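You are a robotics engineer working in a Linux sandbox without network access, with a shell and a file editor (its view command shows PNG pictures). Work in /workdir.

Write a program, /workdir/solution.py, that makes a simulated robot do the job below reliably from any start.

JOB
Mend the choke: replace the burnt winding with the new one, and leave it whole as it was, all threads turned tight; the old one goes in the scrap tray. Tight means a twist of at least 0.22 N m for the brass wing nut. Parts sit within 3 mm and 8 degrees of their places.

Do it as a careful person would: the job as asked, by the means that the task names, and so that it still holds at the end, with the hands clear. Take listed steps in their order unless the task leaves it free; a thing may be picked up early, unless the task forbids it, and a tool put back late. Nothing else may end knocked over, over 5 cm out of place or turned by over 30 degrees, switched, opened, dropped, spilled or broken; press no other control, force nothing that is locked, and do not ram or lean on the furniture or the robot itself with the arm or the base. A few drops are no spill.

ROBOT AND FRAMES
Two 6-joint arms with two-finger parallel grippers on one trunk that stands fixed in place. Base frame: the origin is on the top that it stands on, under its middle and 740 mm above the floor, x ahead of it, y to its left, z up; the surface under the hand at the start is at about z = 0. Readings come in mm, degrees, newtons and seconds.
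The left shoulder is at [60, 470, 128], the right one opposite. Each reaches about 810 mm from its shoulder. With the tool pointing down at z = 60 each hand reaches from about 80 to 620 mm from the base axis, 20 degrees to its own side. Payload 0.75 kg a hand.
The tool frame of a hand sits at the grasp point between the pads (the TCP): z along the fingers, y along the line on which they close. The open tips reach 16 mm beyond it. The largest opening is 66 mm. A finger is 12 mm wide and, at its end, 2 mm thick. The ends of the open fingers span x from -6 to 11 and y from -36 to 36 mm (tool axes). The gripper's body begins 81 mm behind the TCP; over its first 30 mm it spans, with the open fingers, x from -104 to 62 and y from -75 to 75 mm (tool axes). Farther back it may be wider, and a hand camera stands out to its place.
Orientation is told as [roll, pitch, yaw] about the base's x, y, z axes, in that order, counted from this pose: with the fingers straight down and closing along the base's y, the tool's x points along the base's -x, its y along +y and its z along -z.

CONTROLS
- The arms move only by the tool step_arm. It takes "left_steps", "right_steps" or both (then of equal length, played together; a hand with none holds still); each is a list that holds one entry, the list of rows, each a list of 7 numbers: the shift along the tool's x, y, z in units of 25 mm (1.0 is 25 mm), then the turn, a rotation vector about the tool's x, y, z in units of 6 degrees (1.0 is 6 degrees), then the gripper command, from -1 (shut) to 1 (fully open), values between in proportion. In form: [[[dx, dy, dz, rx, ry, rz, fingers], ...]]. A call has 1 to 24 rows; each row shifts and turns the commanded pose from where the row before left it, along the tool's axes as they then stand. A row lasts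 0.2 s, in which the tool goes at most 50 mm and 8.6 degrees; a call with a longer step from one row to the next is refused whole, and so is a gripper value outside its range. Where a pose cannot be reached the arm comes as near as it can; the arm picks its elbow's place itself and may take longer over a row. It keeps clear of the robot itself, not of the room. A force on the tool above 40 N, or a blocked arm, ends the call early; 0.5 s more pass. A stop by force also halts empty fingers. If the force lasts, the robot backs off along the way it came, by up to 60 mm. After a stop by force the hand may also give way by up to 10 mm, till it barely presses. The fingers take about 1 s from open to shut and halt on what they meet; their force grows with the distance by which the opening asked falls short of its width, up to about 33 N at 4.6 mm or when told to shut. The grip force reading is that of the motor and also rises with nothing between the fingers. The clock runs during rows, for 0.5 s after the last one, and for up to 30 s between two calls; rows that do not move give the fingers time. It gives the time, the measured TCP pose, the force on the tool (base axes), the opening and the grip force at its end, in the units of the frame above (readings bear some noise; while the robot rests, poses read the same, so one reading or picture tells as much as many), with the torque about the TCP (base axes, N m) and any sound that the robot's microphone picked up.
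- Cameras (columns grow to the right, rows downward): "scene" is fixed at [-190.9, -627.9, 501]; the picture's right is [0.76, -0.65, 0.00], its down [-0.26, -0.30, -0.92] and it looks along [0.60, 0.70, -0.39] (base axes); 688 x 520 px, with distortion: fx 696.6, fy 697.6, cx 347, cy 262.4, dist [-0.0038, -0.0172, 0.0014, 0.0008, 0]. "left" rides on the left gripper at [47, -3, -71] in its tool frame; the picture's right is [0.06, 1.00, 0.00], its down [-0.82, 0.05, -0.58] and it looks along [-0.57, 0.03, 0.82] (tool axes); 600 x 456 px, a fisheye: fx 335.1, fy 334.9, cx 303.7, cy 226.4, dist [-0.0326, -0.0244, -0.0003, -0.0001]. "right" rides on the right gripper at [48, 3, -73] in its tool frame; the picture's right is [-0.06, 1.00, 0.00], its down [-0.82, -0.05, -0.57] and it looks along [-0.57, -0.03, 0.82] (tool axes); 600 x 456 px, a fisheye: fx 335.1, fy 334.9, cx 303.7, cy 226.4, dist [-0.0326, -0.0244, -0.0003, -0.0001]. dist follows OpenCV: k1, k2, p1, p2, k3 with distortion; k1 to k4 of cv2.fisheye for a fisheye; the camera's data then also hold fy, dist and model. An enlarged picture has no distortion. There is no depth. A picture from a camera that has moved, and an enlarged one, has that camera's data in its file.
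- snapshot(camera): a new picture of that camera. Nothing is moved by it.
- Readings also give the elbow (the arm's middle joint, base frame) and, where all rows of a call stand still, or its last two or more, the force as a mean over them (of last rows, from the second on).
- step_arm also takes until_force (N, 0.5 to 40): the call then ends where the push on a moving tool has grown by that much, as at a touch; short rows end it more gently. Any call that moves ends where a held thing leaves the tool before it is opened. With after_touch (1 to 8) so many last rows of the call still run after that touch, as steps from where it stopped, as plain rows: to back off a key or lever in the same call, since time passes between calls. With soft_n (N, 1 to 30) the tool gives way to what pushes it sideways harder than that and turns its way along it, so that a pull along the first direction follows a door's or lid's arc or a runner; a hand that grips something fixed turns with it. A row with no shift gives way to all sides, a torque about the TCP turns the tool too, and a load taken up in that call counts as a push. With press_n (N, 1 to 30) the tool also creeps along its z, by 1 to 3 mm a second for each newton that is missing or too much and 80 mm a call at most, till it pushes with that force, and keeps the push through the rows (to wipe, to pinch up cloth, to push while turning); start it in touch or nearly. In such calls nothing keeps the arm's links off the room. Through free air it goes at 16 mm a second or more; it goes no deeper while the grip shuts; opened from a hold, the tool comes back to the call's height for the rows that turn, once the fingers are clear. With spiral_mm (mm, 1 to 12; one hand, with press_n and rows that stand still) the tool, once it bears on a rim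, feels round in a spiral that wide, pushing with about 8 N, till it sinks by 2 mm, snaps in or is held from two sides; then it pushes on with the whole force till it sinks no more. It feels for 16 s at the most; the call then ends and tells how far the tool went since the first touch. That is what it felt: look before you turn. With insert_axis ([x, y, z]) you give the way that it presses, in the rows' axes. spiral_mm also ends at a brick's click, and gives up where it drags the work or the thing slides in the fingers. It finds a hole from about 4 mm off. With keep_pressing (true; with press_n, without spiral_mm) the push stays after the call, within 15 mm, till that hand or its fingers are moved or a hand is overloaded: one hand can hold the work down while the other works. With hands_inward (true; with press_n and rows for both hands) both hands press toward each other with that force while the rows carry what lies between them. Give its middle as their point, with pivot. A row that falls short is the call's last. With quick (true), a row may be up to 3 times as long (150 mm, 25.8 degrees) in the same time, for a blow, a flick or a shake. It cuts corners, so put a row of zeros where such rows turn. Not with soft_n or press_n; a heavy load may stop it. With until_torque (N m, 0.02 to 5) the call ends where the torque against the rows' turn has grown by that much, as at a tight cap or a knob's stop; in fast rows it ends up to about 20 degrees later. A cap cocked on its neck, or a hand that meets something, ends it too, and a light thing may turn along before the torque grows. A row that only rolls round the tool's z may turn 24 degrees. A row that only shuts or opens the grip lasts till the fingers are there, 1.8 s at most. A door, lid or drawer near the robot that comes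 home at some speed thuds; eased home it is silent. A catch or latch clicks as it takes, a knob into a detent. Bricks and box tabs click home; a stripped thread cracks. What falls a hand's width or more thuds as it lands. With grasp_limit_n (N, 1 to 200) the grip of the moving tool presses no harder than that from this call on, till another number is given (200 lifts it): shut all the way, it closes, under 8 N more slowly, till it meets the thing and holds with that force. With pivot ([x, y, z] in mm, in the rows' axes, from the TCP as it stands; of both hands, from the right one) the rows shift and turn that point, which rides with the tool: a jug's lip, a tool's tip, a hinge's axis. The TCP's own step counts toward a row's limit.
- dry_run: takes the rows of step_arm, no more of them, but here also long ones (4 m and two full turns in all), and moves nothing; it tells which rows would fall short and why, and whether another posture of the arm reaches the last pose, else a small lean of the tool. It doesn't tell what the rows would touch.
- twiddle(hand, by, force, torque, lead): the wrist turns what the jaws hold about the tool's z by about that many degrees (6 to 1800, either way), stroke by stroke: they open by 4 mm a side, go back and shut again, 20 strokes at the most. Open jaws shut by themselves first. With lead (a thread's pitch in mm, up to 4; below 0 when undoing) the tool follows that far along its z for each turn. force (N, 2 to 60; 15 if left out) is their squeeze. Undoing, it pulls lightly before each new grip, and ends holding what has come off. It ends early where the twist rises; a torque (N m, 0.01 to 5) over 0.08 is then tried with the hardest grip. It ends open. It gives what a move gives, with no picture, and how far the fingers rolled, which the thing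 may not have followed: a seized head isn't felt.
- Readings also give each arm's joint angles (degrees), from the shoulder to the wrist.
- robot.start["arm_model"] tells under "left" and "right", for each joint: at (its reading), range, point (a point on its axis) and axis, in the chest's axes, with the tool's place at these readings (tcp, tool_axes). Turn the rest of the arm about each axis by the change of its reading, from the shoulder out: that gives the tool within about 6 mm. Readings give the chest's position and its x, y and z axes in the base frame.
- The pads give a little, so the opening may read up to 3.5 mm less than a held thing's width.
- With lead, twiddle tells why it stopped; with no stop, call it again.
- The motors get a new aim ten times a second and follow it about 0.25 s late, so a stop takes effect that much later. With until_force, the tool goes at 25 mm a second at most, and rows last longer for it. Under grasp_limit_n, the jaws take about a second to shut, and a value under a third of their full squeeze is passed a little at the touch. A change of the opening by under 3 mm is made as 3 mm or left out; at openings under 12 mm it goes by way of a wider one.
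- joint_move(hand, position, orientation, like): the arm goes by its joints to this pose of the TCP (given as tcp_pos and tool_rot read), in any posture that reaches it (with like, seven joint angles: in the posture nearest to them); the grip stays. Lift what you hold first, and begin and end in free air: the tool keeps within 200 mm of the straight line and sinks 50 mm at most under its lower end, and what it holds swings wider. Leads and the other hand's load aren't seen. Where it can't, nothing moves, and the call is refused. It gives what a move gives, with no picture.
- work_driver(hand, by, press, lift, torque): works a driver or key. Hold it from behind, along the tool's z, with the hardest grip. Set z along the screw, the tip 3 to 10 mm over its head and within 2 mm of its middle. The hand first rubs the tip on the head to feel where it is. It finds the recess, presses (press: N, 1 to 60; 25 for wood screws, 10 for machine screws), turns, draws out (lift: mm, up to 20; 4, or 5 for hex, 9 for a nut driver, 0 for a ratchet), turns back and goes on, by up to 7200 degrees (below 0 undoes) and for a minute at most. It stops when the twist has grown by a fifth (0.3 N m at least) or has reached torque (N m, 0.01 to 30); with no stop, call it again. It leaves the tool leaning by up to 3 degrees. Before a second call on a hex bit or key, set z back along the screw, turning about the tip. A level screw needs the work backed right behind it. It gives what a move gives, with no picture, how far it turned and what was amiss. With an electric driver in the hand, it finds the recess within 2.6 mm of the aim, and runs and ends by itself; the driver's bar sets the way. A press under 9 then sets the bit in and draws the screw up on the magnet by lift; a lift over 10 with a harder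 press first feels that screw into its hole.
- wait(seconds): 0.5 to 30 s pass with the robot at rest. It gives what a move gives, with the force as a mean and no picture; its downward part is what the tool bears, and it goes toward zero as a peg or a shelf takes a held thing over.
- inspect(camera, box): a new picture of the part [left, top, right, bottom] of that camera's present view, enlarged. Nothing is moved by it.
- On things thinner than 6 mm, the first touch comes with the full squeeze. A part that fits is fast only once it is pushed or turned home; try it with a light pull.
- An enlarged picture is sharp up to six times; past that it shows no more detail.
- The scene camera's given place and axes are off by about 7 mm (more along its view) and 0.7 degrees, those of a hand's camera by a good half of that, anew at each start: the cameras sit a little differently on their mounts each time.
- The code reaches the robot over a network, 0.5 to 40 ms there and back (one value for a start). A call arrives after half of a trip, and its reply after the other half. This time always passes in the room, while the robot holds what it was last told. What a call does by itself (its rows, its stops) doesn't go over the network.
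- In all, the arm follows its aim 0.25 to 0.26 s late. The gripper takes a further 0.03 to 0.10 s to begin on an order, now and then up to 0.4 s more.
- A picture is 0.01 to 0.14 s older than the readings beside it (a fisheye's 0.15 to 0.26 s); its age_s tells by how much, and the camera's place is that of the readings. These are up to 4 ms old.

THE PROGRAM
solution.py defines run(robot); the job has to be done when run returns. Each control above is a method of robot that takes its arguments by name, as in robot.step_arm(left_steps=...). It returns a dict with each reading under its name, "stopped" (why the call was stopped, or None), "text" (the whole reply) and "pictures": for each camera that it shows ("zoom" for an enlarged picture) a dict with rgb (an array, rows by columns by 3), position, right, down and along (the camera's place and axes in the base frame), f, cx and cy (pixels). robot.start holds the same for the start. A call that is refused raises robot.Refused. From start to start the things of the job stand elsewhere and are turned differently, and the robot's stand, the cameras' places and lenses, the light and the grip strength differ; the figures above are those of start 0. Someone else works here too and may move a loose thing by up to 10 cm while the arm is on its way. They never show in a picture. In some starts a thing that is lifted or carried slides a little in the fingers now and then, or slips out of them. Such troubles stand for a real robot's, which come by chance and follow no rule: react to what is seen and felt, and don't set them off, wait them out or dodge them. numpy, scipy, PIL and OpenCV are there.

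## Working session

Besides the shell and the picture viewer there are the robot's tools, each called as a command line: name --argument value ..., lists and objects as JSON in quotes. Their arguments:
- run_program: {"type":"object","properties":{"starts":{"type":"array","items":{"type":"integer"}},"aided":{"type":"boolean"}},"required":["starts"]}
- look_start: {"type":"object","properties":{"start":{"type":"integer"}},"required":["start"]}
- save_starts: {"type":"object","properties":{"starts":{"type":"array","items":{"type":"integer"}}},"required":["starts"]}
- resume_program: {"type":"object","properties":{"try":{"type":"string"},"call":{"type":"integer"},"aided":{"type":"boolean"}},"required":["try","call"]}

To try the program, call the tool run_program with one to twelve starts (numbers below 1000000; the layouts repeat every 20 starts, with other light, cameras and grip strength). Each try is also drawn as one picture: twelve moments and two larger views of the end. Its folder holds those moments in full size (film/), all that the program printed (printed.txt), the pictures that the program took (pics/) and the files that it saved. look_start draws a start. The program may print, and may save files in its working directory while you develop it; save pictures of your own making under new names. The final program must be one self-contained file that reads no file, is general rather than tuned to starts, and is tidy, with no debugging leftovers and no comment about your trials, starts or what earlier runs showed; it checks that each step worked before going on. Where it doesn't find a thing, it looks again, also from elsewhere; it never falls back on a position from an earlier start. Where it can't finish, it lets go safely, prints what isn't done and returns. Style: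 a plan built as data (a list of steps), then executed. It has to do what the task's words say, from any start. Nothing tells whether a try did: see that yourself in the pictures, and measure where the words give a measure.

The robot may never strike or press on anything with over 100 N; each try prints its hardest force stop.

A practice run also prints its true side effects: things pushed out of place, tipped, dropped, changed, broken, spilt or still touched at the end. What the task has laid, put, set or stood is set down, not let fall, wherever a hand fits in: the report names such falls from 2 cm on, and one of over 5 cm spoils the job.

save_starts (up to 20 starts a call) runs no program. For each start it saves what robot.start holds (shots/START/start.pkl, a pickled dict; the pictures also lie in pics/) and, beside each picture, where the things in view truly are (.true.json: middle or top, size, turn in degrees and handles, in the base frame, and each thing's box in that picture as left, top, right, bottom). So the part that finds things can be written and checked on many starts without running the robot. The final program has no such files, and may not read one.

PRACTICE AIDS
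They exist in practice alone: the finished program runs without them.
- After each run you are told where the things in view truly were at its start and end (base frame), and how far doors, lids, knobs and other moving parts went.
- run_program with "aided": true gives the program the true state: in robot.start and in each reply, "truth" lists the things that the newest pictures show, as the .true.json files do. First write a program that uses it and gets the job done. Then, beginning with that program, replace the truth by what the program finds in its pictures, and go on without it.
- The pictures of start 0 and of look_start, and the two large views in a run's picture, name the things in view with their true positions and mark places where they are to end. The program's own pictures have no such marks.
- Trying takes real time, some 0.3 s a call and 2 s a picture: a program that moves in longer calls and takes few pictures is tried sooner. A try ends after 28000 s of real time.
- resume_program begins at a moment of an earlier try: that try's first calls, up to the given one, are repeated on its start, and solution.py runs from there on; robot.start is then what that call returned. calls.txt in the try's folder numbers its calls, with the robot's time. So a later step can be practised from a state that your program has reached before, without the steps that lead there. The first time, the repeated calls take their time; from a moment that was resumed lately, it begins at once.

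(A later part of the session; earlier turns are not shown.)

```bash
cd /workdir && cat build.sh && wc -l src/*.py dev/*.py && cat src/f_job.py
```

```text
#!/bin/bash
# ./build.sh -> final solution.py (notes stripped); ./build.sh dev [tail...] -> with logging hooks
cd /workdir; cat src/*.py > lib.py
if [ -n "$1" ]; then shift; cat lib.py dev/hooks.py "$@" > solution.py; else grep -v '^ *note(' lib.py > solution.py; fi
python3 -m py_compile solution.py
   172 src/a_geometry.py
    77 src/b_shapes.py
   245 src/c_vision.py
   260 src/d_arm.py
    92 src/e_plan.py
   562 src/f_job.py
    65 dev/arm1.py
    45 dev/base.py
    52 dev/data.py
    36 dev/geofit.py
    76 dev/hooks.py
    26 dev/kin.py
    30 dev/model.py
    18 dev/mont.py
    21 dev/plot.py
    36 dev/t1.py
    44 dev/t2.py
    25 dev/t3.py
    17 dev/t4.py
    21 dev/t5.py
    10 dev/track.py
   200 dev/vis.py
  2130 total
# ---------------------------------------------------------------- knowing where things are

UPRIGHT = [pose(yaw=yaw) for yaw in range(-180, 0, 15)]


class Bench:
    """The two hands and what they know of the table.  The choke anchors all places."""

    def __init__(self, robot):
        self.errors = Errors()
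        self.hands = [Hand(robot, name, self.errors) for name in ('left', 'right')]
        self.parts = make_parts()
        self.choke = None

    def things(self, *but):
        things = [(p.shape, p.where()) for p in self.parts.values() if not p.lost and p not in but]
        return things if self.choke is None or CORE in but else things + [(CORE, self.choke)]

    def blinds(self, hand, *but):
        return [hand.blind()] + [(shape, T, 0.0) for shape, T in self.things(*but)]

    def doubt(self, hand):
        """How the hand's pose depends on the filter's state, and how unsure it is."""
        H = self.errors.sensitivity(hand.index, hand.tool(), hand.chain.forward(hand.q)[1])
        return H, H @ self.errors.P @ H.T + spread(0.5, 0.5, 0.5, 0.2, 0.2, 0.3)

    def correct(self, hand, sight, seen, noise):
        """Takes in that the choke was seen at this pose."""
        T = hand.tool()
        self.errors.update(self.doubt(hand)[0], gap(self.choke @ inv(seen) @ T, T), noise)
        sight.camera = hand.tool() @ hand.mount

    def locate(self, hand, sight, searches=1):
        """Corrects the hand's place by the choke in its pictures; tells whether the choke was seen."""
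        T = hand.tool()
        moved = 0 if hand.seen_from is None else norm(gap(T, hand.seen_from) * [1, 1, 1, 2, 2, 2])
        self.errors.loosen(hand.index, T, 0.3 + min(1.0, moved / 150), 0.06 + min(0.2, moved / 800))
        hand.seen_from = T
        fit = sight.fit(CORE, self.choke, pose(T[:3, 3]), self.doubt(hand)[1], self.blinds(hand, CORE), searches)
        note('  locate', fit.score, fit.amount, fit.offset)
        if fit.score < 0.52 or fit.amount < 40:
            return False
        noise = np.linalg.inv(fit.information + np.eye(6) * 1e-4) + spread(0.1, 0.1, 0.1, 0.08, 0.08, 0.08)
        self.correct(hand, sight, fit.T, noise)
        return True

    def find_choke(self, hand, sight):
        """Seeks the choke in the whole picture: it may be new to us, or have been moved."""
        first = self.choke is None
        if first:
            aboard = {p: p.seat for p in self.parts.values() if p.seat is not None and p.shape is not NEW_WINDING}
        else:
            aboard = {p: inv(self.choke) @ p.T for p in self.parts.values() if p.seated and not p.hand}
        whole = Shape(CORE.solids + [Solid(apply(T, solid.corners), solid.weight, solid.tone)
                                     for p, T in aboard.items() for solid in p.shape.solids])
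        seen = sight.find(whole, UPRIGHT, self.blinds(hand, CORE, *aboard), 10, 3)
        if seen is None:
            return False
        if seen[:3, 0] @ ([0, -1, 0] if first else self.choke[:3, 0]) < 0:
            seen = seen @ pose(yaw=180)
        miss = None if first else gap(self.choke @ inv(seen) @ hand.tool(), hand.tool())
        if first or miss @ np.linalg.solve(self.doubt(hand)[1] + spread(1, 1, 2, 0.5, 0.5, 0.5), miss) > 25:
            self.choke = flat(seen)
            self.errors.P[:6, :6] += spread(1.5, 1.5, 0, 0, 0, 0.5)
            for part, T in aboard.items():
                part.T, part.seated, part.lost = self.choke @ T, True, False
            note('choke at', self.choke[:3, 3], yaw_of(self.choke))
        self.correct(hand, sight, seen, spread(2, 2, 2, 0.6, 0.6, 0.6))
        return self.locate(hand, sight, 2)

    def find_part(self, hand, sight, part):
        """Seeks a lost part on the table and at its seat, and makes sure of it in an enlarged picture."""
        blinds = self.blinds(hand, part)
        lying = sight.find(part.shape, UPRIGHT[:1] if part.shape is BUSH else UPRIGHT, blinds)
        guesses = [] if lying is None else [[lying, lying @ pose(yaw=90)] if part.width > 40 else [lying]]
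        if part.T is not None and part.seat is not None and norm(gap(part.T, self.choke @ part.seat)[:2]) < 30:
            guesses.append([self.choke @ part.seat @ pose([0, 0, (THREAD_Z - NUT_Z) * (part.shape is NUT)], yaw=yaw)
                            for yaw in (range(0, 180, 15) if part.shape is NUT else [0])])
        for poses in guesses:
            close = Sight(sight.views[0], sight.camera)
            hand.zoom(close, apply(poses[0], part.shape.middle), 25 + 2 * part.shape.radius)
            fits = [close.fit(part.shape, T, T, spread(2, 2, 2, 0.7, 0.7, 0.01 if part.shape is BUSH else 5), blinds)
                    for T in poses]
            fit = max(fits, key=lambda f: f.score)
            note('  found', part.name, np.array([f.score for f in fits]), fit.amount, sight=close, job=self, hand=hand, part=part, fit=fit)
            if fit.score > 0.6 and fit.amount > 8:
                part.T, part.seated, part.lost = fit.T, fit.T[2, 3] > 15, False
                return

    def measure(self, hand, sight, part):
        T = part.where()
        if part.shape is BUSH:
            shift, tilt = (2, 3) if part.hand else (1, 0.6) if part.seated else (3, 0.6)
            pivot, doubt = T, spread(shift, shift, 1.2, tilt, tilt, 0.01)
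        elif part.hand:
            pivot, doubt = hand.tool() @ pose([0, 0, 10]), spread(1.5, 0.6, 1.5, 1.2, 4, 1.2)
        elif part.seated and part.shape is NUT:
            T = pose([*(self.choke @ part.seat)[:2, 3], T[2, 3]], yaw=yaw_of(T))
            pivot, doubt = T, spread(0.2, 0.2, 1.2, 0.3, 0.3, 6)
        elif part.seated:
            pivot, doubt = T, spread(0.8, 0.8, 1.2, 0.7, 0.7, 1)
        else:
            pivot, doubt = T, spread(3, 3, 1.5, 0.6, 0.6, 5)
        blinds = self.blinds(hand, part)
        fit = sight.fit(part.shape, T, pivot, doubt, blinds, 2)
        if fit.score < 0.6:
            wide = sight.fit(part.shape, T, pivot, doubt * 9, blinds, 4)
            fit = wide if wide.score > fit.score + 0.1 else fit
        note('  see', part.name, fit.score, fit.amount, fit.offset, sight=sight, job=self, hand=hand, part=part, fit=fit)
        if fit.score < 0.42 or fit.amount < 8:
            part.lost = not part.seated and not part.hand
            raise Again(f'the {part.name} is not seen at its place')
        part.T = fit.T
        if part.hand:
            part.held = inv(hand.tool()) @ fit.T

    def observe(self, hand, part, close=True, at_choke=False):
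        """Looks at the choke and at a part, and corrects what is known of the hand and the part."""
        self.feel(hand)
        sight = hand.look()
        if close:
            point = apply(part.where(), part.shape.middle)
            if part.shape.radius > 50:
                point = point - hand.tool()[:3, 0] * (part.shape.radius - 25)
            hand.zoom(sight, point, min(100, 40 + 2 * part.shape.radius))
        if not self.locate(hand, sight) and (at_choke or part.seated) and not self.locate(hand, sight, 4):
            raise Again('the choke is not seen at its place')
        self.measure(hand, sight, part)
        return sight

    def feel(self, hand):
        """Makes sure that the fingers are still shut on their part."""
        part = hand.part
        if part and hand.opening < min(part.width - 6, 0.6 * part.width):
            self.let_go(part, False)
            part.lost = True
            raise Again(f'the {part.name} has slipped out')

    def let_go(self, part, seated):
        hand = part.hand
        hand.load = 0.0
        hand.relax()
        part.T, part.seated, part.hand, hand.part = part.where(), seated, None, None
        hand.fingers(part.opening())

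    # ---- going about

    def body(self, hand, opening=None, part=None, held=None):
        points = hand_points(round(hand.opening if opening is None else opening))
        return points if part is None else np.vstack([points, apply(held, part.shape.points)])

    def travel(self, hand, tool):
        """Takes the hand, with what it holds, over everything to that pose."""
        for other in self.hands:
            if other is not hand:
                self.rest(other)
        hand.resting = False
        self.fly(hand, tool)

    def fly(self, hand, tool):
        part = hand.part
        body = self.body(hand, None, part, part and part.held)
        way = route(hand, hand.q, hand.posture(tool), Ground(self.things(part)), body, 0 if part else 55)
        if way is None:
            raise Again(f'the {hand.name} hand finds no way')
        hand.drive(way, 18 if part else 28)

    def rest(self, hand):
        if not hand.resting:
            self.fly(hand, pose([260, 330 * hand.side, 240], DOWN))
            hand.resting = True

    def lookout(self, hand, point, swing, back, z):
        """The pose, or the nearest one within easy reach, from which the hand looks at a point from so
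        far back; with no swing it looks away from its shoulder."""
        shoulder = hand.chain.points[1][:2]
        out = point[:2] - shoulder
        yaw = math.degrees(math.atan2(out[1], out[0])) + swing * hand.side
        out = out - back * turn([0, 0, yaw])[:2, 0]
        return pose([*(shoulder + out * np.clip(norm(out), 230, 500) / norm(out)), z], turn([0, 0, yaw]) @ DOWN)

    def scan(self, hand, tool, seek=True):
        """Looks from this pose for the choke and for what is lost; tells whether the choke was seen."""
        if hand.solve(tool) is None:
            return False
        self.travel(hand, tool)
        sight = hand.look()
        seen = self.choke is not None and self.locate(hand, sight, 3) or self.find_choke(hand, sight)
        for part in self.parts.values():
            if part.lost and seek:
                self.find_part(hand, sight, part)
        return seen

    def sweep(self, near, seek):
        """Scans the table, beginning near this point; yields after each look whether it showed the choke."""
        points = sorted(table_grid((220, 330, 440, 550), (-330, -165, 0, 165, 330)), key=lambda p: norm(p - near))
        for k, point in enumerate([near, near] + points):
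            hands = [h for h in self.hands if h.part] or self.hands
            hand = min(hands, key=lambda h: norm(h.chain.points[1] - point))
            yield self.scan(hand, self.lookout(hand, point, 40 * (k % 2), 60, 215), seek)

    def look_round(self):
        """Makes sure of the choke's place, then finds whatever is lost."""
        for hand in self.hands:
            self.feel(hand)
            if hand.part and hand.part.seated:
                self.let_go(hand.part, True)
            if not hand.part and hand.grip == -1:
                hand.fingers(50)
        if not any(self.sweep(HUB[:3, 3] if self.choke is None else self.choke[:3, 3], False)):
            raise Failed('the choke is not to be seen')
        for part in self.parts.values():
            if part.lost and all(part.lost for _ in self.sweep((self.choke if part.T is None else part.T)[:3, 3], True)):
                raise Failed(f'the {part.name} is not to be seen')


# ---------------------------------------------------------------- the job

TIGHT = 0.32        # N m


class Job(Bench):
    def over(self, part, T, seated, height=14):
        """The part's pose just clear above T."""
        return raised(T, part.free_z + 5 - T[2, 3] if seated else height)

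    def hover(self, part, T, grip):
        """The tool's pose with its tips just above the part."""
        tool = T @ grip
        return raised(tool, apply(T, part.shape.points)[:, 2].max() + 16 + 11 - tool[2, 3])

    def choose(self, part, source, goal, ground):
        """The best hand and grip to take a part from one (pose, seated) to another, or None."""
        options = []
        choices = [(part.hand, inv(part.held))] if part.hand and source is None else \
            [(hand, grip) for hand in self.hands for grip in part.grips]
        for hand, grip in choices:
            ends = [end for end in (source, goal) if end]
            postures = [hand.solve(tool) for T, seated in ends
                        for tool in (self.over(part, T, seated, 48) @ grip, self.hover(part, T, grip), T @ grip)]
            if any(q is None for q in postures) or not all(ground.admits(T @ grip, part.opening()) for T, _ in ends):
                continue
            if goal[0][2, 3] < 1 and postures[-1][2] < 48:
                continue
            first, last = postures[0] if source else hand.q, postures[-3]
            if route(hand, first, last, ground, self.body(hand, part.width, part, inv(grip))) is None:
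                continue
            Q = np.array(postures)
            cost = abs(first[5] - last[5]) + abs(Q[:, 5]).max() + 4 * max(0, 45 - Q[:, 2].min())
            options.append((cost, hand, grip))
        return min(options, key=lambda o: o[0])[1:] if options else None

    def spots(self, part, ground, shared=False):
        """Free places on the table for a part, the nearest first; `shared` ones lie between the arms."""
        places, near, found = table_grid(np.arange(190, 521, 15), np.arange(-330, 331, 15)), part.where(), []
        for yaw in (0, 180, 90, -90):
            R = turn([0, 0, yaw_of(near) + yaw])
            P = places[:, None] + part.shape.points[::3] @ R.T
            free = (ground.height(P, 44).max(1) == 0) & (P[..., 0].min(1) > 150)
            reach = np.min([norm((places - hand.chain.points[1])[:, :2], axis=1) for hand in self.hands], 0)
            cost = norm(places - near[:3, 3], axis=1) + abs(yaw) / 3 + 3 * np.maximum(0, reach - 490)
            cost += (abs(P[..., 1]).min(1) < 70) * (places[:, 0] < 300) * (-200 if shared else 200)
            found += [(c, pose(p, R)) for c, p in zip(cost[free], places[free])]
        return [T for _, T in sorted(found, key=lambda f: f[0])]

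    def pick(self, part, hand, grip):
        hand.fingers(part.opening())
        self.travel(hand, self.hover(part, part.T, grip))
        for _ in range(3):
            self.observe(hand, part)
            miss = gap(hand.tool(), self.hover(part, part.T, grip))
            if norm(miss[:2]) < 2 and abs(miss[5]) < 3:
                break
            hand.settle(self.hover(part, part.T, grip), 1.0)
        hand.settle(part.T @ grip, 1.0)
        self.observe(hand, part)
        hand.settle(part.T @ grip, 0.5)
        hand.fingers(0)
        note('  shut', hand.opening)
        if not -5.5 < hand.opening - part.width < 2:
            hand.fingers(part.opening())
            raise Again(f'the fingers missed the {part.name}')
        hand.part, part.hand, part.held = part, hand, inv(hand.tool()) @ part.T

    def lift(self, part):
        """Lifts a part straight up till it is seen to be free."""
        hand, start = part.hand, part.where()
        hand.load = part.kg
        for _ in range(3):
            goal, grip = self.over(part, start, part.seated), inv(part.held)
            hand.drive([hand.posture(goal @ grip)], 6, False)
            hand.settle(goal @ grip, 1.5, 6, False, 3)
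            self.observe(hand, part)
            if not part.seated or part.T[2, 3] > part.free_z + 0.5:
                part.seated = False
                return
            if part.T[2, 3] < start[2, 3] + 2:
                break
        self.lower(part, start, start[2, 3])
        self.release(part, True)
        raise Again(f'the {part.name} does not come free')

    def line_up(self, part, over):
        hand = part.hand
        for _ in range(6):
            self.observe(hand, part, at_choke=True)
            miss = gap(part.where(), over)
            note('  line up', miss)
            swing = 0 if part.shape in (NUT, BUSH) else math.radians(abs(miss[5])) * part.shape.radius
            if norm(miss[:2]) + swing < 0.5 and norm(miss[3:5]) < 1.2:
                break
            hand.settle(over @ inv(part.held), 0.35)

    def lower(self, part, T, z):
        """Lowers the part over T till its underside is at z or it bears on something; tells what is left."""
        hand, beyond, left = part.hand, 1.0, math.inf
        for _ in range(3):
            hand.drive([hand.posture(raised(T, z - beyond - T[2, 3]) @ inv(part.held))], 5, False)
            before, left = left, part.where()[2, 3] - z
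            note('  lowered', z, gap(part.where(), T))
            if left < 0.5 or left > before - 0.5:
                break
            beyond += min(left + 0.5, 2.5)
        return left

    def fit_in(self, part, T):
        hand, over = part.hand, self.over(part, T, True)
        stages = [part.free_z - 7, T[2, 3]] if part.free_z - T[2, 3] > 10 else [T[2, 3]]
        self.travel(hand, over @ inv(part.held))
        for _ in range(4):
            self.line_up(part, over)
            if all(self.lower(part, T, z) < 3.2 for z in stages):
                return self.release(part, True)
            hand.settle(over @ inv(part.held), 1.0, 6, False, 3)
        raise Again(f'the {part.name} does not go in')

    def set_down(self, part, T):
        hand, tray = part.hand, self.parts['tray']
        self.travel(hand, self.over(part, T, False, 48) @ inv(part.held))
        sight = self.observe(hand, part)
        if T[2, 3] > 0:
            in_tray = inv(tray.T) @ T
            self.measure(hand, sight, tray)
            T = raised(flat(tray.T @ in_tray), T[2, 3])
        hand.drive([hand.posture(raised(T, 9) @ inv(part.held))], 10)
        if self.lower(part, T, T[2, 3] - 1) > 6:
            raise Again(f'something is in the way of the {part.name}')
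        self.release(part, False)

    def release(self, part, seated):
        hand = part.hand
        self.let_go(part, seated)
        hand.drive([hand.posture(self.hover(part, part.T, inv(part.held)))], 10)
        self.observe(hand, part)

    def move(self, part, goals, seated=False):
        """Takes a part to the first of the goals that can be reached, if need be by way of the table."""
        ground = Ground(self.things(part))
        source = None if part.hand else (part.T, part.seated)
        for T in goals:
            choice = self.choose(part, source, (T, seated), ground)
            if choice:
                break
        else:
            for spot in self.spots(part, ground, True)[:300]:
                if self.choose(part, source, (spot, False), ground) and \
                        any(self.choose(part, (spot, False), (T, seated), ground) for T in goals[:4]):
                    self.move(part, [spot])
                    return self.move(part, goals, seated)
            raise Failed(f'no hand can take the {part.name} to its place')
        note('move', part.name, choice[0].name, T[:3, 3], yaw_of(T))
        if not part.hand:
            self.pick(part, *choice)
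            self.lift(part)
        (self.fit_in if seated else self.set_down)(part, T)

    # ---- the wing nuts

    def nut_hand(self, nut):
        """Brings the hand that reaches it best over a nut."""
        options = [(hand, grip, hand.solve(self.hover(nut, nut.T, grip))) for hand in self.hands for grip in nut.grips]
        options = [option for option in options if option[2] is not None]
        if not options:
            raise Failed(f'no hand reaches the {nut.name}')
        hand, grip, _ = max(options, key=lambda o: o[2][2] - abs(o[2][5]) / 100)
        hand.fingers(nut.opening())
        self.travel(hand, self.hover(nut, nut.T, grip))
        self.observe(hand, nut)
        return hand

    def straddle(self, hand, nut, way):
        """Sets the open fingers at the wing tips; tells how far the wrist can then turn that way."""
        hand.fingers(nut.opening())
        options = [(hand.solve(nut.T @ grip), grip) for grip in nut.grips]
        q, grip = max([o for o in options if o[0] is not None], key=lambda o: o[0][5] * hand.side * way)
        if abs(q[5] - hand.q[5]) > 12:
            hand.roll((hand.q[5] - q[5]) * hand.side, nut.opening())
            self.observe(hand, nut, False)
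        stud = (self.choke @ nut.seat)[:2, 3]
        hand.settle(pose([*stud, nut.T[2, 3]], yaw=yaw_of(nut.T)) @ grip, 0.8, tries=4)
        return min(180.0, 168 + hand.q[5] * hand.side * way)

    def stroke(self, hand, nut, by, **options):
        """Turns the nut by the wrist; tells whether the twist stopped it."""
        before = hand.q[5]
        stopped = hand.roll(by, 0, **options)
        turned = (before - hand.q[5]) * hand.side
        nut.T = nut.T @ pose([0, 0, -turned / 360], yaw=-turned)
        nut.undone -= turned / 360
        note('  stroke', by, turned, hand.q[5], hand.opening, hand.torque, nut.T[2, 3])
        if hand.opening < nut.width - 8:
            raise Again(f'the fingers slid off the {nut.name}')
        return stopped

    def leave(self, hand, nut):
        hand.relax()
        hand.fingers(nut.opening())
        hand.drive([hand.posture(raised(hand.tool(), 26))], 10)
        self.observe(hand, nut)

    # ---- the steps

    def survey(self):
        """Learns how the cameras sit and how the arms truly stand, and finds the things."""
        for hand in self.hands:
            for tool in (None, pose([260, 330 * hand.side, 240], DOWN), pose([220, 200 * hand.side, 240], DOWN)):
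                if tool is not None:
                    self.travel(hand, tool)
                if hand.find_mount():
                    break
            else:
                raise Failed(f'the {hand.name} camera does not show its fingers')
        if self.choke is None and not any(self.find_choke(hand, hand.look()) for hand in self.hands):
            if not any(self.sweep(HUB[:3, 3], False)):
                raise Failed('the choke is not to be seen')
        for hand in self.hands[::-1]:
            seen = 0
            for swing, back, z in ((55, 110, 220), (0, 110, 205), (30, 70, 195), (45, 140, 235), (15, 90, 235)):
                if seen < 3:
                    seen += self.scan(hand, self.lookout(hand, self.choke[:3, 3], swing, back, z), seen > 0)
            if seen < 2:
                raise Again(f'the {hand.name} hand does not see the choke')
        if any(part.lost for part in self.parts.values()):
            self.look_round()

    def undo(self, nut):
        """Turns a nut off its stud; ends holding it."""
        if nut.hand or not nut.seated:
            return
        hand = self.nut_hand(nut)
        for _ in range(30):
            self.stroke(hand, nut, -self.straddle(hand, nut, -1))
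            if nut.undone > THREAD_Z - NUT_Z + 0.5:
                before, nut.undone = hand.tool(), nut.undone - 0.9
                hand.drive([hand.posture(raised(before, 6))], 5, False)
                note('  pull', hand.tool()[2, 3] - before[2, 3])
                if hand.tool()[2, 3] > before[2, 3] + 2.2:
                    nut.T[2, 3] = min(nut.T[2, 3], THREAD_Z)
                    hand.part, nut.hand, nut.held = nut, hand, inv(before) @ nut.T
                    return self.lift(nut)
                hand.relax()
        raise Failed(f'the {nut.name} does not come off')

    def park(self, part):
        if part.shape is NUT:
            self.undo(part)
        if part.hand or part.seated:
            self.move(part, self.spots(part, Ground(self.things(part))))

    def scrap(self, part):
        def in_tray():
            return not part.hand and (abs((inv(tray.T) @ part.T)[:3, 3]) < [60, 35, 12]).all()
        tray = self.parts['tray']
        if not in_tray():
            self.move(part, [flat(tray.T) @ pose([0, 0, 4], yaw=yaw) for yaw in (0, 180, 90, -90)])
        if not in_tray():
            raise Again(f'the {part.name} is not in the tray')

    def seat(self, part):
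        def in_place():
            miss = inv(seat) @ part.T
            return part.seated and not part.hand and norm(miss[:2, 3]) < 2.5 and miss[2, 3] < 2.8 and tilt_of(miss) < 4
        seat = raised(self.choke @ part.seat, (THREAD_Z - NUT_Z) * (part.shape is NUT))
        if not in_place():
            yaws = (0, 180, 90, -90) if part.shape in (NUT, BUSH) else (0, 180)
            self.move(part, [seat @ pose(yaw=yaw) for yaw in yaws], True)
        if not in_place():
            raise Again(f'the {part.name} does not sit right')

    def run_down(self, nut):
        """Turns a nut down till it is just short of its bush, so that the bar stays level."""
        hand = self.nut_hand(nut)
        for _ in range(24):
            if nut.T[2, 3] < NUT_Z + 2.6:
                return self.leave(hand, nut)
            self.stroke(hand, nut, self.straddle(hand, nut, 1), until_torque=0.2)
        raise Failed(f'the {nut.name} does not run down its thread')

    def snug(self, nut):
        """Turns a nut down till the bar bears on both nuts, then eases it, so that the other can level the bar."""
        hand = self.nut_hand(nut)
        for _ in range(24):
            if self.stroke(hand, nut, self.straddle(hand, nut, 1), until_torque=0.14) and nut.T[2, 3] < NUT_Z + 2:
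                self.stroke(hand, nut, -min(150, self.straddle(hand, nut, -1)))
                return self.leave(hand, nut)
        raise Failed(f'the {nut.name} does not run down its thread')

    def tighten(self, nut):
        hand = self.nut_hand(nut)
        for _ in range(16):
            if self.stroke(hand, nut, min(120, self.straddle(hand, nut, 1) - 15), pace=6, until_torque=TIGHT - 0.04):
                for _ in range(5):
                    self.stroke(hand, nut, 3)
                    if hand.torque[2] > TIGHT and nut.T[2, 3] < NUT_Z + 2:
                        return self.leave(hand, nut)
        raise Failed(f'the {nut.name} does not get tight')

    def clear(self):
        """Sets down whatever a hand still holds, and takes both hands away."""
        for hand in self.hands:
            if hand.part:
                self.park(hand.part)
        for hand in sorted(self.hands, key=lambda h: h.resting):
            hand.fingers(max(hand.opening, 50))
            self.rest(hand)

    def carry_out(self, step, *names):
        for attempt in range(8):
            try:
                if attempt and step != 'survey':
                    self.look_round()
                return getattr(self, step)(*[self.parts[name] for name in names])
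            except (Again, self.hands[0].robot.Refused) as trouble:
                last = trouble
                note('AGAIN', trouble)
        raise Failed(last)


PLAN = [('survey',),
        ('undo', 'left nut'), ('park', 'left nut'), ('park', 'left bush'),
        ('undo', 'right nut'), ('park', 'right nut'), ('park', 'right bush'),
        ('park', 'bar'), ('park', 'yoke'), ('scrap', 'burnt winding'),
        ('seat', 'new winding'), ('seat', 'yoke'), ('seat', 'bar'),
        ('seat', 'left bush'), ('seat', 'left nut'), ('run_down', 'left nut'),
        ('seat', 'right bush'), ('seat', 'right nut'), ('snug', 'right nut'),
        ('tighten', 'left nut'), ('tighten', 'right nut'), ('tighten', 'left nut'),
        ('clear',)]


def run(robot):
    job = Job(robot)
    for k, step in enumerate(PLAN):
        try:
            job.carry_out(*step)
        except Failed as why:
            print(f'Stopped: {why}.  Not done:', ', '.join(' '.join(left) for left in PLAN[k:]))
            try:
                job.carry_out('clear')
            except Failed as why:
                print(f'The hands are not clear: {why}.')
            return
    print('The choke is mended.')
```

```bash
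cd /workdir && cat dev/hooks.py
```

```text
# ======== dev hooks
import time, pickle
np.set_printoptions(precision=2, suppress=True, linewidth=200)
LOG = open('log.txt', 'w')
def log(*a):
    print(*a, file=LOG, flush=True)
def overlay(sight, items, blinds=(), name=None):
    ims = []
    for v in sight.views:
        im = v.image.clip(0,255).astype(np.uint8).copy()
        for k, (sh, T) in enumerate(items):
            P, H, W = sight.pieces(v, sh, T, list(blinds)+[(s,t,0) for s,t in items if t is not T])
            for a, b in zip(sight.pixels(v, apply(T, P-H*.4)), sight.pixels(v, apply(T, P+H*.4))):
                cv2.line(im, tuple((a*16).astype(int)), tuple((b*16).astype(int)), [(0,255,0),(0,255,255),(255,0,255)][min(k,2)], 1, cv2.LINE_AA, 4)
        ims.append(cv2.copyMakeBorder(im, 0, 600-im.shape[0], 0, 0, 0))
    im = np.hstack(ims)
    if name: cv2.imwrite(name, im[...,::-1])
    return im
_drive = Hand.drive
def drive(self, goals, speed=25.0, free=True):
    q0 = self.q
    r = None
    try: _drive(self, goals, speed, free)
    except Again as e: r = e
    g = lambda a,b: gap(self.chain.forward(a)[0], self.chain.forward(b)[0])
    log('   drive', self.name[0], 't=%.0f'%self.reply['t'], 'mv', g(goals[-1],q0)[:3].round(1), 'miss', g(self.q,goals[-1]), 'dq', self.q-goals[-1], 'bias', self.bias, 'band', self.band, 'F', self.reply[self.name+'_force'], r or '')
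    if r: raise r
Hand.drive = drive
CNT=[0]; CORE_T=[None]
def fmt(a):
    return '%.2f'%a if isinstance(a,(float,np.floating)) else a
def note(*a, sight=None, job=None, hand=None, part=None, fit=None):
    a=[fmt(v) for v in a]
    if sight is not None:
        CNT[0]+=1; name='o%03d.jpg'%CNT[0]; a.append(name)
        tn={'left nut':'brass','right nut':'brass','left bush':'white','right bush':'white','bar':'clamp','yoke':'laminated','new winding':'winding','burnt winding':'burnt','tray':'scrap'}[part.name]
        c=apply(fit.T,part.shape.middle); core=[t for t in TRUTH[0] or [] if t['name']=='choke core']
        tr=[t for t in TRUTH[0] or [] if t['name'].startswith(tn) and 'centre' in t]
        if core: CORE_T[0]=pose(np.array(core[0]['centre'])*[1,1,0],yaw=-90+((core[0]['yaw']+180)%180-90))
        if tr and CORE_T[0] is not None:
            c=apply(CORE_T[0]@inv(job.choke),c); t=min(tr,key=lambda t:norm(t['centre']-c)); a+=['err',(c-t['centre']).round(1),'ttilt',t['tilt']]
        overlay(sight,[(CORE,job.choke),(part.shape,fit.T)],job.blinds(hand,part,CORE),name)
        a+=['at',fit.T[:3,3].round(1),'yaw %.1f tilt %.1f'%(yaw_of(fit.T),tilt_of(fit.T))]
        if part.hand: a+=['held',gap(inv(hand.tool())@fit.T,min((inv(g) for g in part.grips),key=lambda g:norm(gap(inv(hand.tool())@fit.T,g)[3:])))]
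        DATA.append(dict(name=name,part=part.name,T=fit.T,camera=sight.camera,choke=job.choke,tool=hand.tool(),opening=hand.opening,held=bool(part.hand),hand=hand.name,
            things={p.name:p.where() for p in job.parts.values() if not p.lost},truth=TRUTH[0],call=ROBOT[0].n,pics=[v.raw for v in sight.views]))
    log(*a)
DATA=[]; TRUTH=[None]; ROBOT=[None]
_vinit=View.__init__
def vinit(self,picture):
    _vinit(self,picture); self.raw={k:(cv2.imencode('.jpg',v,[cv2.IMWRITE_JPEG_QUALITY,97,cv2.IMWRITE_JPEG_SAMPLING_FACTOR,cv2.IMWRITE_JPEG_SAMPLING_FACTOR_444])[1] if k=='rgb' else v) for k,v in picture.items()}
View.__init__=vinit
class Counter:
    def __init__(s,robot): s.r=robot; s.start=robot.start; s.n=0; s.t=0; ROBOT[0]=s; s.Refused=robot.Refused
    def __getattr__(s,k):
        f=getattr(s.r,k)
        def g(**kw):
            s.n+=1; r=f(**kw); s.t=r.get('t',0) or s.t
            if r.get('truth'): TRUTH[0]=r['truth']
            if r.get('stopped') or 'sound' in r['text'].lower() or 'heard' in r['text'].lower(): log('  !!',s.n,k,r['stopped'],'|',' '.join(l for l in r['text'].split('\n') if not l.startswith(('left_','right_','chest')))[:400])
            return r
        return g

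_carry=Job.carry_out
def carry(self,*a):
    log('STEP',*a,'call',ROBOT[0].n,'t',ROBOT[0].t); return _carry(self,*a)
Job.carry_out=carry
_run=run
def run(robot):
    import traceback
    try: _run(Counter(robot))
    except Exception:
        log(traceback.format_exc()); print(traceback.format_exc()[-300:])
    log('END call',ROBOT[0].n,'t',ROBOT[0].t)
    pickle.dump(DATA,open('data.pkl','wb'))
```

```bash
cd /workdir && cat src/a_geometry.py src/b_shapes.py
```

```text
"""Mend the choke: take it apart, swap the burnt winding for the new one, put it together again.

The arms' readings are some degrees off, so every step is guided by the hand cameras: wire models of the
choke and its parts are fitted to the edges in the pictures.  Lengths are in mm, angles in degrees, and a
pose is a 4 x 4 matrix.  A part's origin is the middle of its underside, with x along the choke.
"""
import math
from functools import lru_cache

import cv2
import numpy as np
from scipy.spatial import ConvexHull
from scipy.spatial.transform import Rotation


class Failed(Exception):
    """A step cannot be finished."""


    """Something is not as it was thought to be: the robot looks round and begins the step anew."""


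# ---------------------------------------------------------------- poses

DOWN = np.diag([-1.0, 1.0, -1.0])       # the tool's axes with the fingers straight down
norm = np.linalg.norm


def turn(vector):
    return Rotation.from_rotvec(vector, degrees=True).as_matrix()


def pose(p=(0, 0, 0), R=None, yaw=0.0):
    T = np.eye(4)
    T[:3, :3] = turn([0, 0, yaw]) if R is None else R
    T[:3, 3] = p
    return T


def rigid(T):
    return pose(T[:3, 3], Rotation.from_matrix(T[:3, :3]).as_matrix())


def inv(T):
    return pose(-T[:3, :3].T @ T[:3, 3], T[:3, :3].T)


def apply(T, P):
    return P @ T[:3, :3].T + T[:3, 3]


def twist(d):
    return pose(d[:3], turn(d[3:]))


def rotation_vector(R):
    return Rotation.from_matrix(R).as_rotvec(degrees=True)


def gap(A, B):
    """The shift and the turn from pose B to pose A."""
    return np.r_[A[:3, 3] - B[:3, 3], rotation_vector(A[:3, :3] @ B[:3, :3].T)]


def raised(T, dz):
    return pose([0, 0, dz]) @ T


def flat(T):
    return pose([T[0, 3], T[1, 3], 0], yaw=yaw_of(T))


def yaw_of(T):
    return math.degrees(math.atan2(T[1, 0], T[0, 0]))


def tilt_of(T):
    return math.degrees(math.acos(min(1.0, abs(T[2, 2]))))


def lever(r):
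    """Carries a small shift and turn from one point to another that lies r from it."""
    S = np.eye(6)
    S[:3, 3:] = np.radians(np.cross(np.eye(3), r).T)
    return S


def spread(*sigma):
    return np.diag(np.square(np.array(sigma, float)))


# ---------------------------------------------------------------- wire models

WOOD, PALE, RED, BRASS, DARK, HIDDEN = 1, 2, 4, 8, 16, 32       # the tones of a picture, one bit each


def rectangle(a, b, r=0.0, at=(0, 0)):
    corners = [(1, 1), (-1, 1), (-1, -1), (1, -1)]
    return np.array([(sx * (a / 2 - r) + r * math.cos(t), sy * (b / 2 - r) + r * math.sin(t))
                     for k, (sx, sy) in enumerate(corners)
                     for t in np.radians(np.linspace(0, 90, 5 if r else 1) + 90 * k)]) + at


def circle(r, at=(0, 0)):
    t = np.radians(np.arange(0, 360, 15))
    return 1.004 * r * np.c_[np.cos(t), np.sin(t)] + at


def level(outline, z):
    return np.c_[outline, np.full(len(outline), z)]


def rim(outline, z, up=1, weight=1.0):
    """Edges drawn on a level face.  An edge is: two ends, two face normals, sharpness, weight."""
    A = level(outline, z)
    return np.c_[A, np.roll(A, 1, 0), np.tile([0, 0, up, 0, 0, up, 1, weight], (len(A), 1))]


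class Solid:
    """The convex hull of some points; with weight 0 it only hides what lies behind it."""

    def __init__(self, points, weight=1.0, tone=PALE):
        points = np.asarray(points, float)
        hull = ConvexHull(points)
        faces = hull.equations
        self.planes = np.unique(faces.round(5), axis=0)
        edges = []
        for i, neighbours in enumerate(hull.neighbors):
            for k, j in enumerate(neighbours):
                bend = faces[i, :3] @ faces[j, :3]
                if j > i and bend < 0.99999:
                    a, b = np.delete(hull.simplices[i], k)
                    edges.append(np.r_[points[a], points[b], faces[i, :3], faces[j, :3], bend < 0.8, weight])
        self.edges = np.array(edges)
        triangles = points[hull.simplices]
        area = norm(np.cross(triangles[:, 1] - triangles[:, 0], triangles[:, 2] - triangles[:, 0]), axis=1)
        rng = np.random.default_rng(0)
        k = rng.choice(len(area), 120, p=area / area.sum())
        self.skin = np.einsum('nk,nkd->nd', rng.dirichlet([1, 1, 1], len(k)), triangles[k])
        self.corners = points[hull.vertices]
        self.weight, self.tone = weight, tone


def prism(outline, z0, z1, weight=1.0, tone=PALE, top=None):
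    return Solid(np.vstack([level(outline, z0), level(outline if top is None else top, z1)]), weight, tone)


class Shape:
    """Convex solids and drawn edges that make up one rigid thing."""

    def __init__(self, solids, rims=()):
        self.solids = solids
        edges = np.vstack([s.edges for s in solids] + list(rims))
        self.edges = edges[edges[:, 13] > 0]
        self.planes = np.vstack([s.planes for s in solids])
        self.first = np.cumsum([0] + [len(s.planes) for s in solids])[:-1]
        self.points = np.vstack([np.vstack([s.corners, s.skin]) for s in solids])
        self.tones = np.concatenate([np.full(len(s.corners) + len(s.skin), s.tone) for s in solids])
        low, high = self.points.min(0), self.points.max(0)
        self.middle, self.radius = (low + high) / 2, norm(high - low) / 2

    def hides(self, eye, P, grow=0.0):
        """Which of the points P cannot be seen from the eye."""
        d0 = self.planes[:, :3] @ eye + self.planes[:, 3] - grow
        d1 = P @ self.planes[:, :3].T + self.planes[:, 3] - grow
        t = d0 / (d0 - d1 + 1e-12)
        enter = np.where(d0 > 0, np.where(d1 < 0, t, 9.0), 0.0)
        leave = np.where((d0 <= 0) & (d1 > 0), t, 1.0)
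        return (np.maximum.reduceat(enter, self.first, 1) < np.minimum.reduceat(leave, self.first, 1)).any(1)


STUD_X, STUD_TOP, LEG_X, LEG_TOP, PIN_TOP = 86.0, 127.0, 52.0, 74.0, 82.0
WINDING_Z, BAR_Z, BUSH_Z, NUT_Z, THREAD_Z = 26.0, 96.0, 105.0, 114.0, 120.3


def winding_solids(flange_tone, wire_tone, x=0.0, z=0.0):
    flange, at = rectangle(46, 48, 3, (x, 0)), (x, 0)
    return [prism(flange, z, z + 2.3, 1, flange_tone), prism(flange, z + 43.7, z + 46, 1, flange_tone),
            prism(rectangle(43, 45, 8, at), z + 2, z + 44, 0, wire_tone),
            prism(rectangle(43.9, 45.9, 8.4, at), z + 16.5, z + 29.6, 1, wire_tone)]


def winding_shape(flange_tone, wire_tone):
    hole = rectangle(23, 24.8)
    return Shape(winding_solids(flange_tone, wire_tone), [rim(hole, 46), rim(hole, 0, -1)])


def core_shape():
    solids = [prism(rectangle(203.4, 83), 0, 3.8), prism(rectangle(150, 47.2), 23.8, 26),
              prism(rectangle(150, 30), 3, 24, 0, PALE | DARK), prism(rectangle(22, 24), 26, LEG_TOP - 2, 0, PALE | DARK)]
    for side in (-1, 1):
        stud, leg = (side * STUD_X, 0), (side * LEG_X, 0)
        solids += winding_solids(PALE, RED | BRASS, side * LEG_X, WINDING_Z)
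        solids += [prism(circle(2.5, leg), LEG_TOP - 2, PIN_TOP, 0), prism(circle(2.9, stud), 3, STUD_TOP - 1.5),
                   prism(circle(2.9, stud), STUD_TOP - 1.5, STUD_TOP, top=circle(2, stud))]
    return Shape(solids)


def nut_shape():
    wing = [(6.8, 2.9), (12.6, 4.9), (16.7, 10.9), (16.7, 16.5), (14.5, 19.4), (10, 18.4), (4.9, 8.4)]
    wings = [Solid([(side * x, y, z) for x, z in wing for y in (-1.5, 1.5)], 1, BRASS) for side in (-1, 1)]
    return Shape([prism(circle(6.95), 0, 9, 1, BRASS)] + wings, [rim(circle(4), 9)])


def drilled(solid, radius, x, height):
    return Shape([solid], [rim(circle(radius, (side * x, 0)), z, up) for side in (-1, 1) for z, up in ((height, 1), (0, -1))])


def tray_shape():
    walls = [prism(rectangle(170, 3, at=(0, side * 58.5)), 0, 32, 0, RED | DARK) for side in (-1, 1)]
    walls += [prism(rectangle(3, 120, at=(side * 83.5, 0)), 0, 32, 0, RED | DARK) for side in (-1, 1)]
    return Shape([prism(rectangle(164, 114, 8), 0, 4, 0, RED)] + walls,
                 [rim(rectangle(170, 120, 9.5), 32), rim(rectangle(165.6, 115.6, 7.3), 32, 1, 0.5)])


CORE = core_shape()
NUT = nut_shape()
BUSH = Shape([prism(circle(8), 0, 9)])
BAR = drilled(prism(rectangle(192, 20, 3), 0, 9), 3.65, STUD_X, 9)
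YOKE = drilled(prism(rectangle(126, 24), 0, 22, 1, PALE | DARK), 2.95, LEG_X, 22)
NEW_WINDING = winding_shape(PALE, RED | BRASS)
BURNT_WINDING = winding_shape(DARK, DARK)
TRAY = tray_shape()


@lru_cache(None)
def gripper_shape(opening):
    """The fingers and the body in the tool's frame; the fingers' outline makes its edges."""
    solids, outline = [], []
    for side in (-1, 1):
        def at(x, y, z):
            return [x, side * (y + opening / 2), z]
        near, far, back = at(8.4, -0.1, 16), at(-1.65, -0.1, 16), at(8.4, 1.5, 16)
        shoulder, heel = at(17, 20.6, -27), at(-23.6, 6.1, -45)
        solids.append(Solid([near, far, back, at(-1.65, 1.5, 16), at(17, 4.3, -27), shoulder, heel,
                             at(-23.6, 25, -45), at(-26, 7, -56), at(19, 30, -56), at(19, 7, -56)], 0))
        knuckle = [(17, -30), (22, -35), (24.5, -41), (24, -48), (21, -80), (-21, -80), (-21, -50)]
        solids.append(Solid([at(x, y, z) for x, z in knuckle for y in (5.2, 29)], 0))
        outline += [a + b + [1, 0, -1, 1, 0, -1, 1, 1]
                    for a, b in ((near, far), (near, back), (back, shoulder), (far, heel))]
    solids.append(prism(rectangle(55, 150, at=(-5, 0)), -110, -81, 0))
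    return Shape(solids, [np.array(outline, float)])


HOUSING = Shape([prism(rectangle(166, 70, at=(-21, 0)), -120, -81, 0),
                 prism(rectangle(44, 44, at=(52, 0)), -100, -62, 0)])
```

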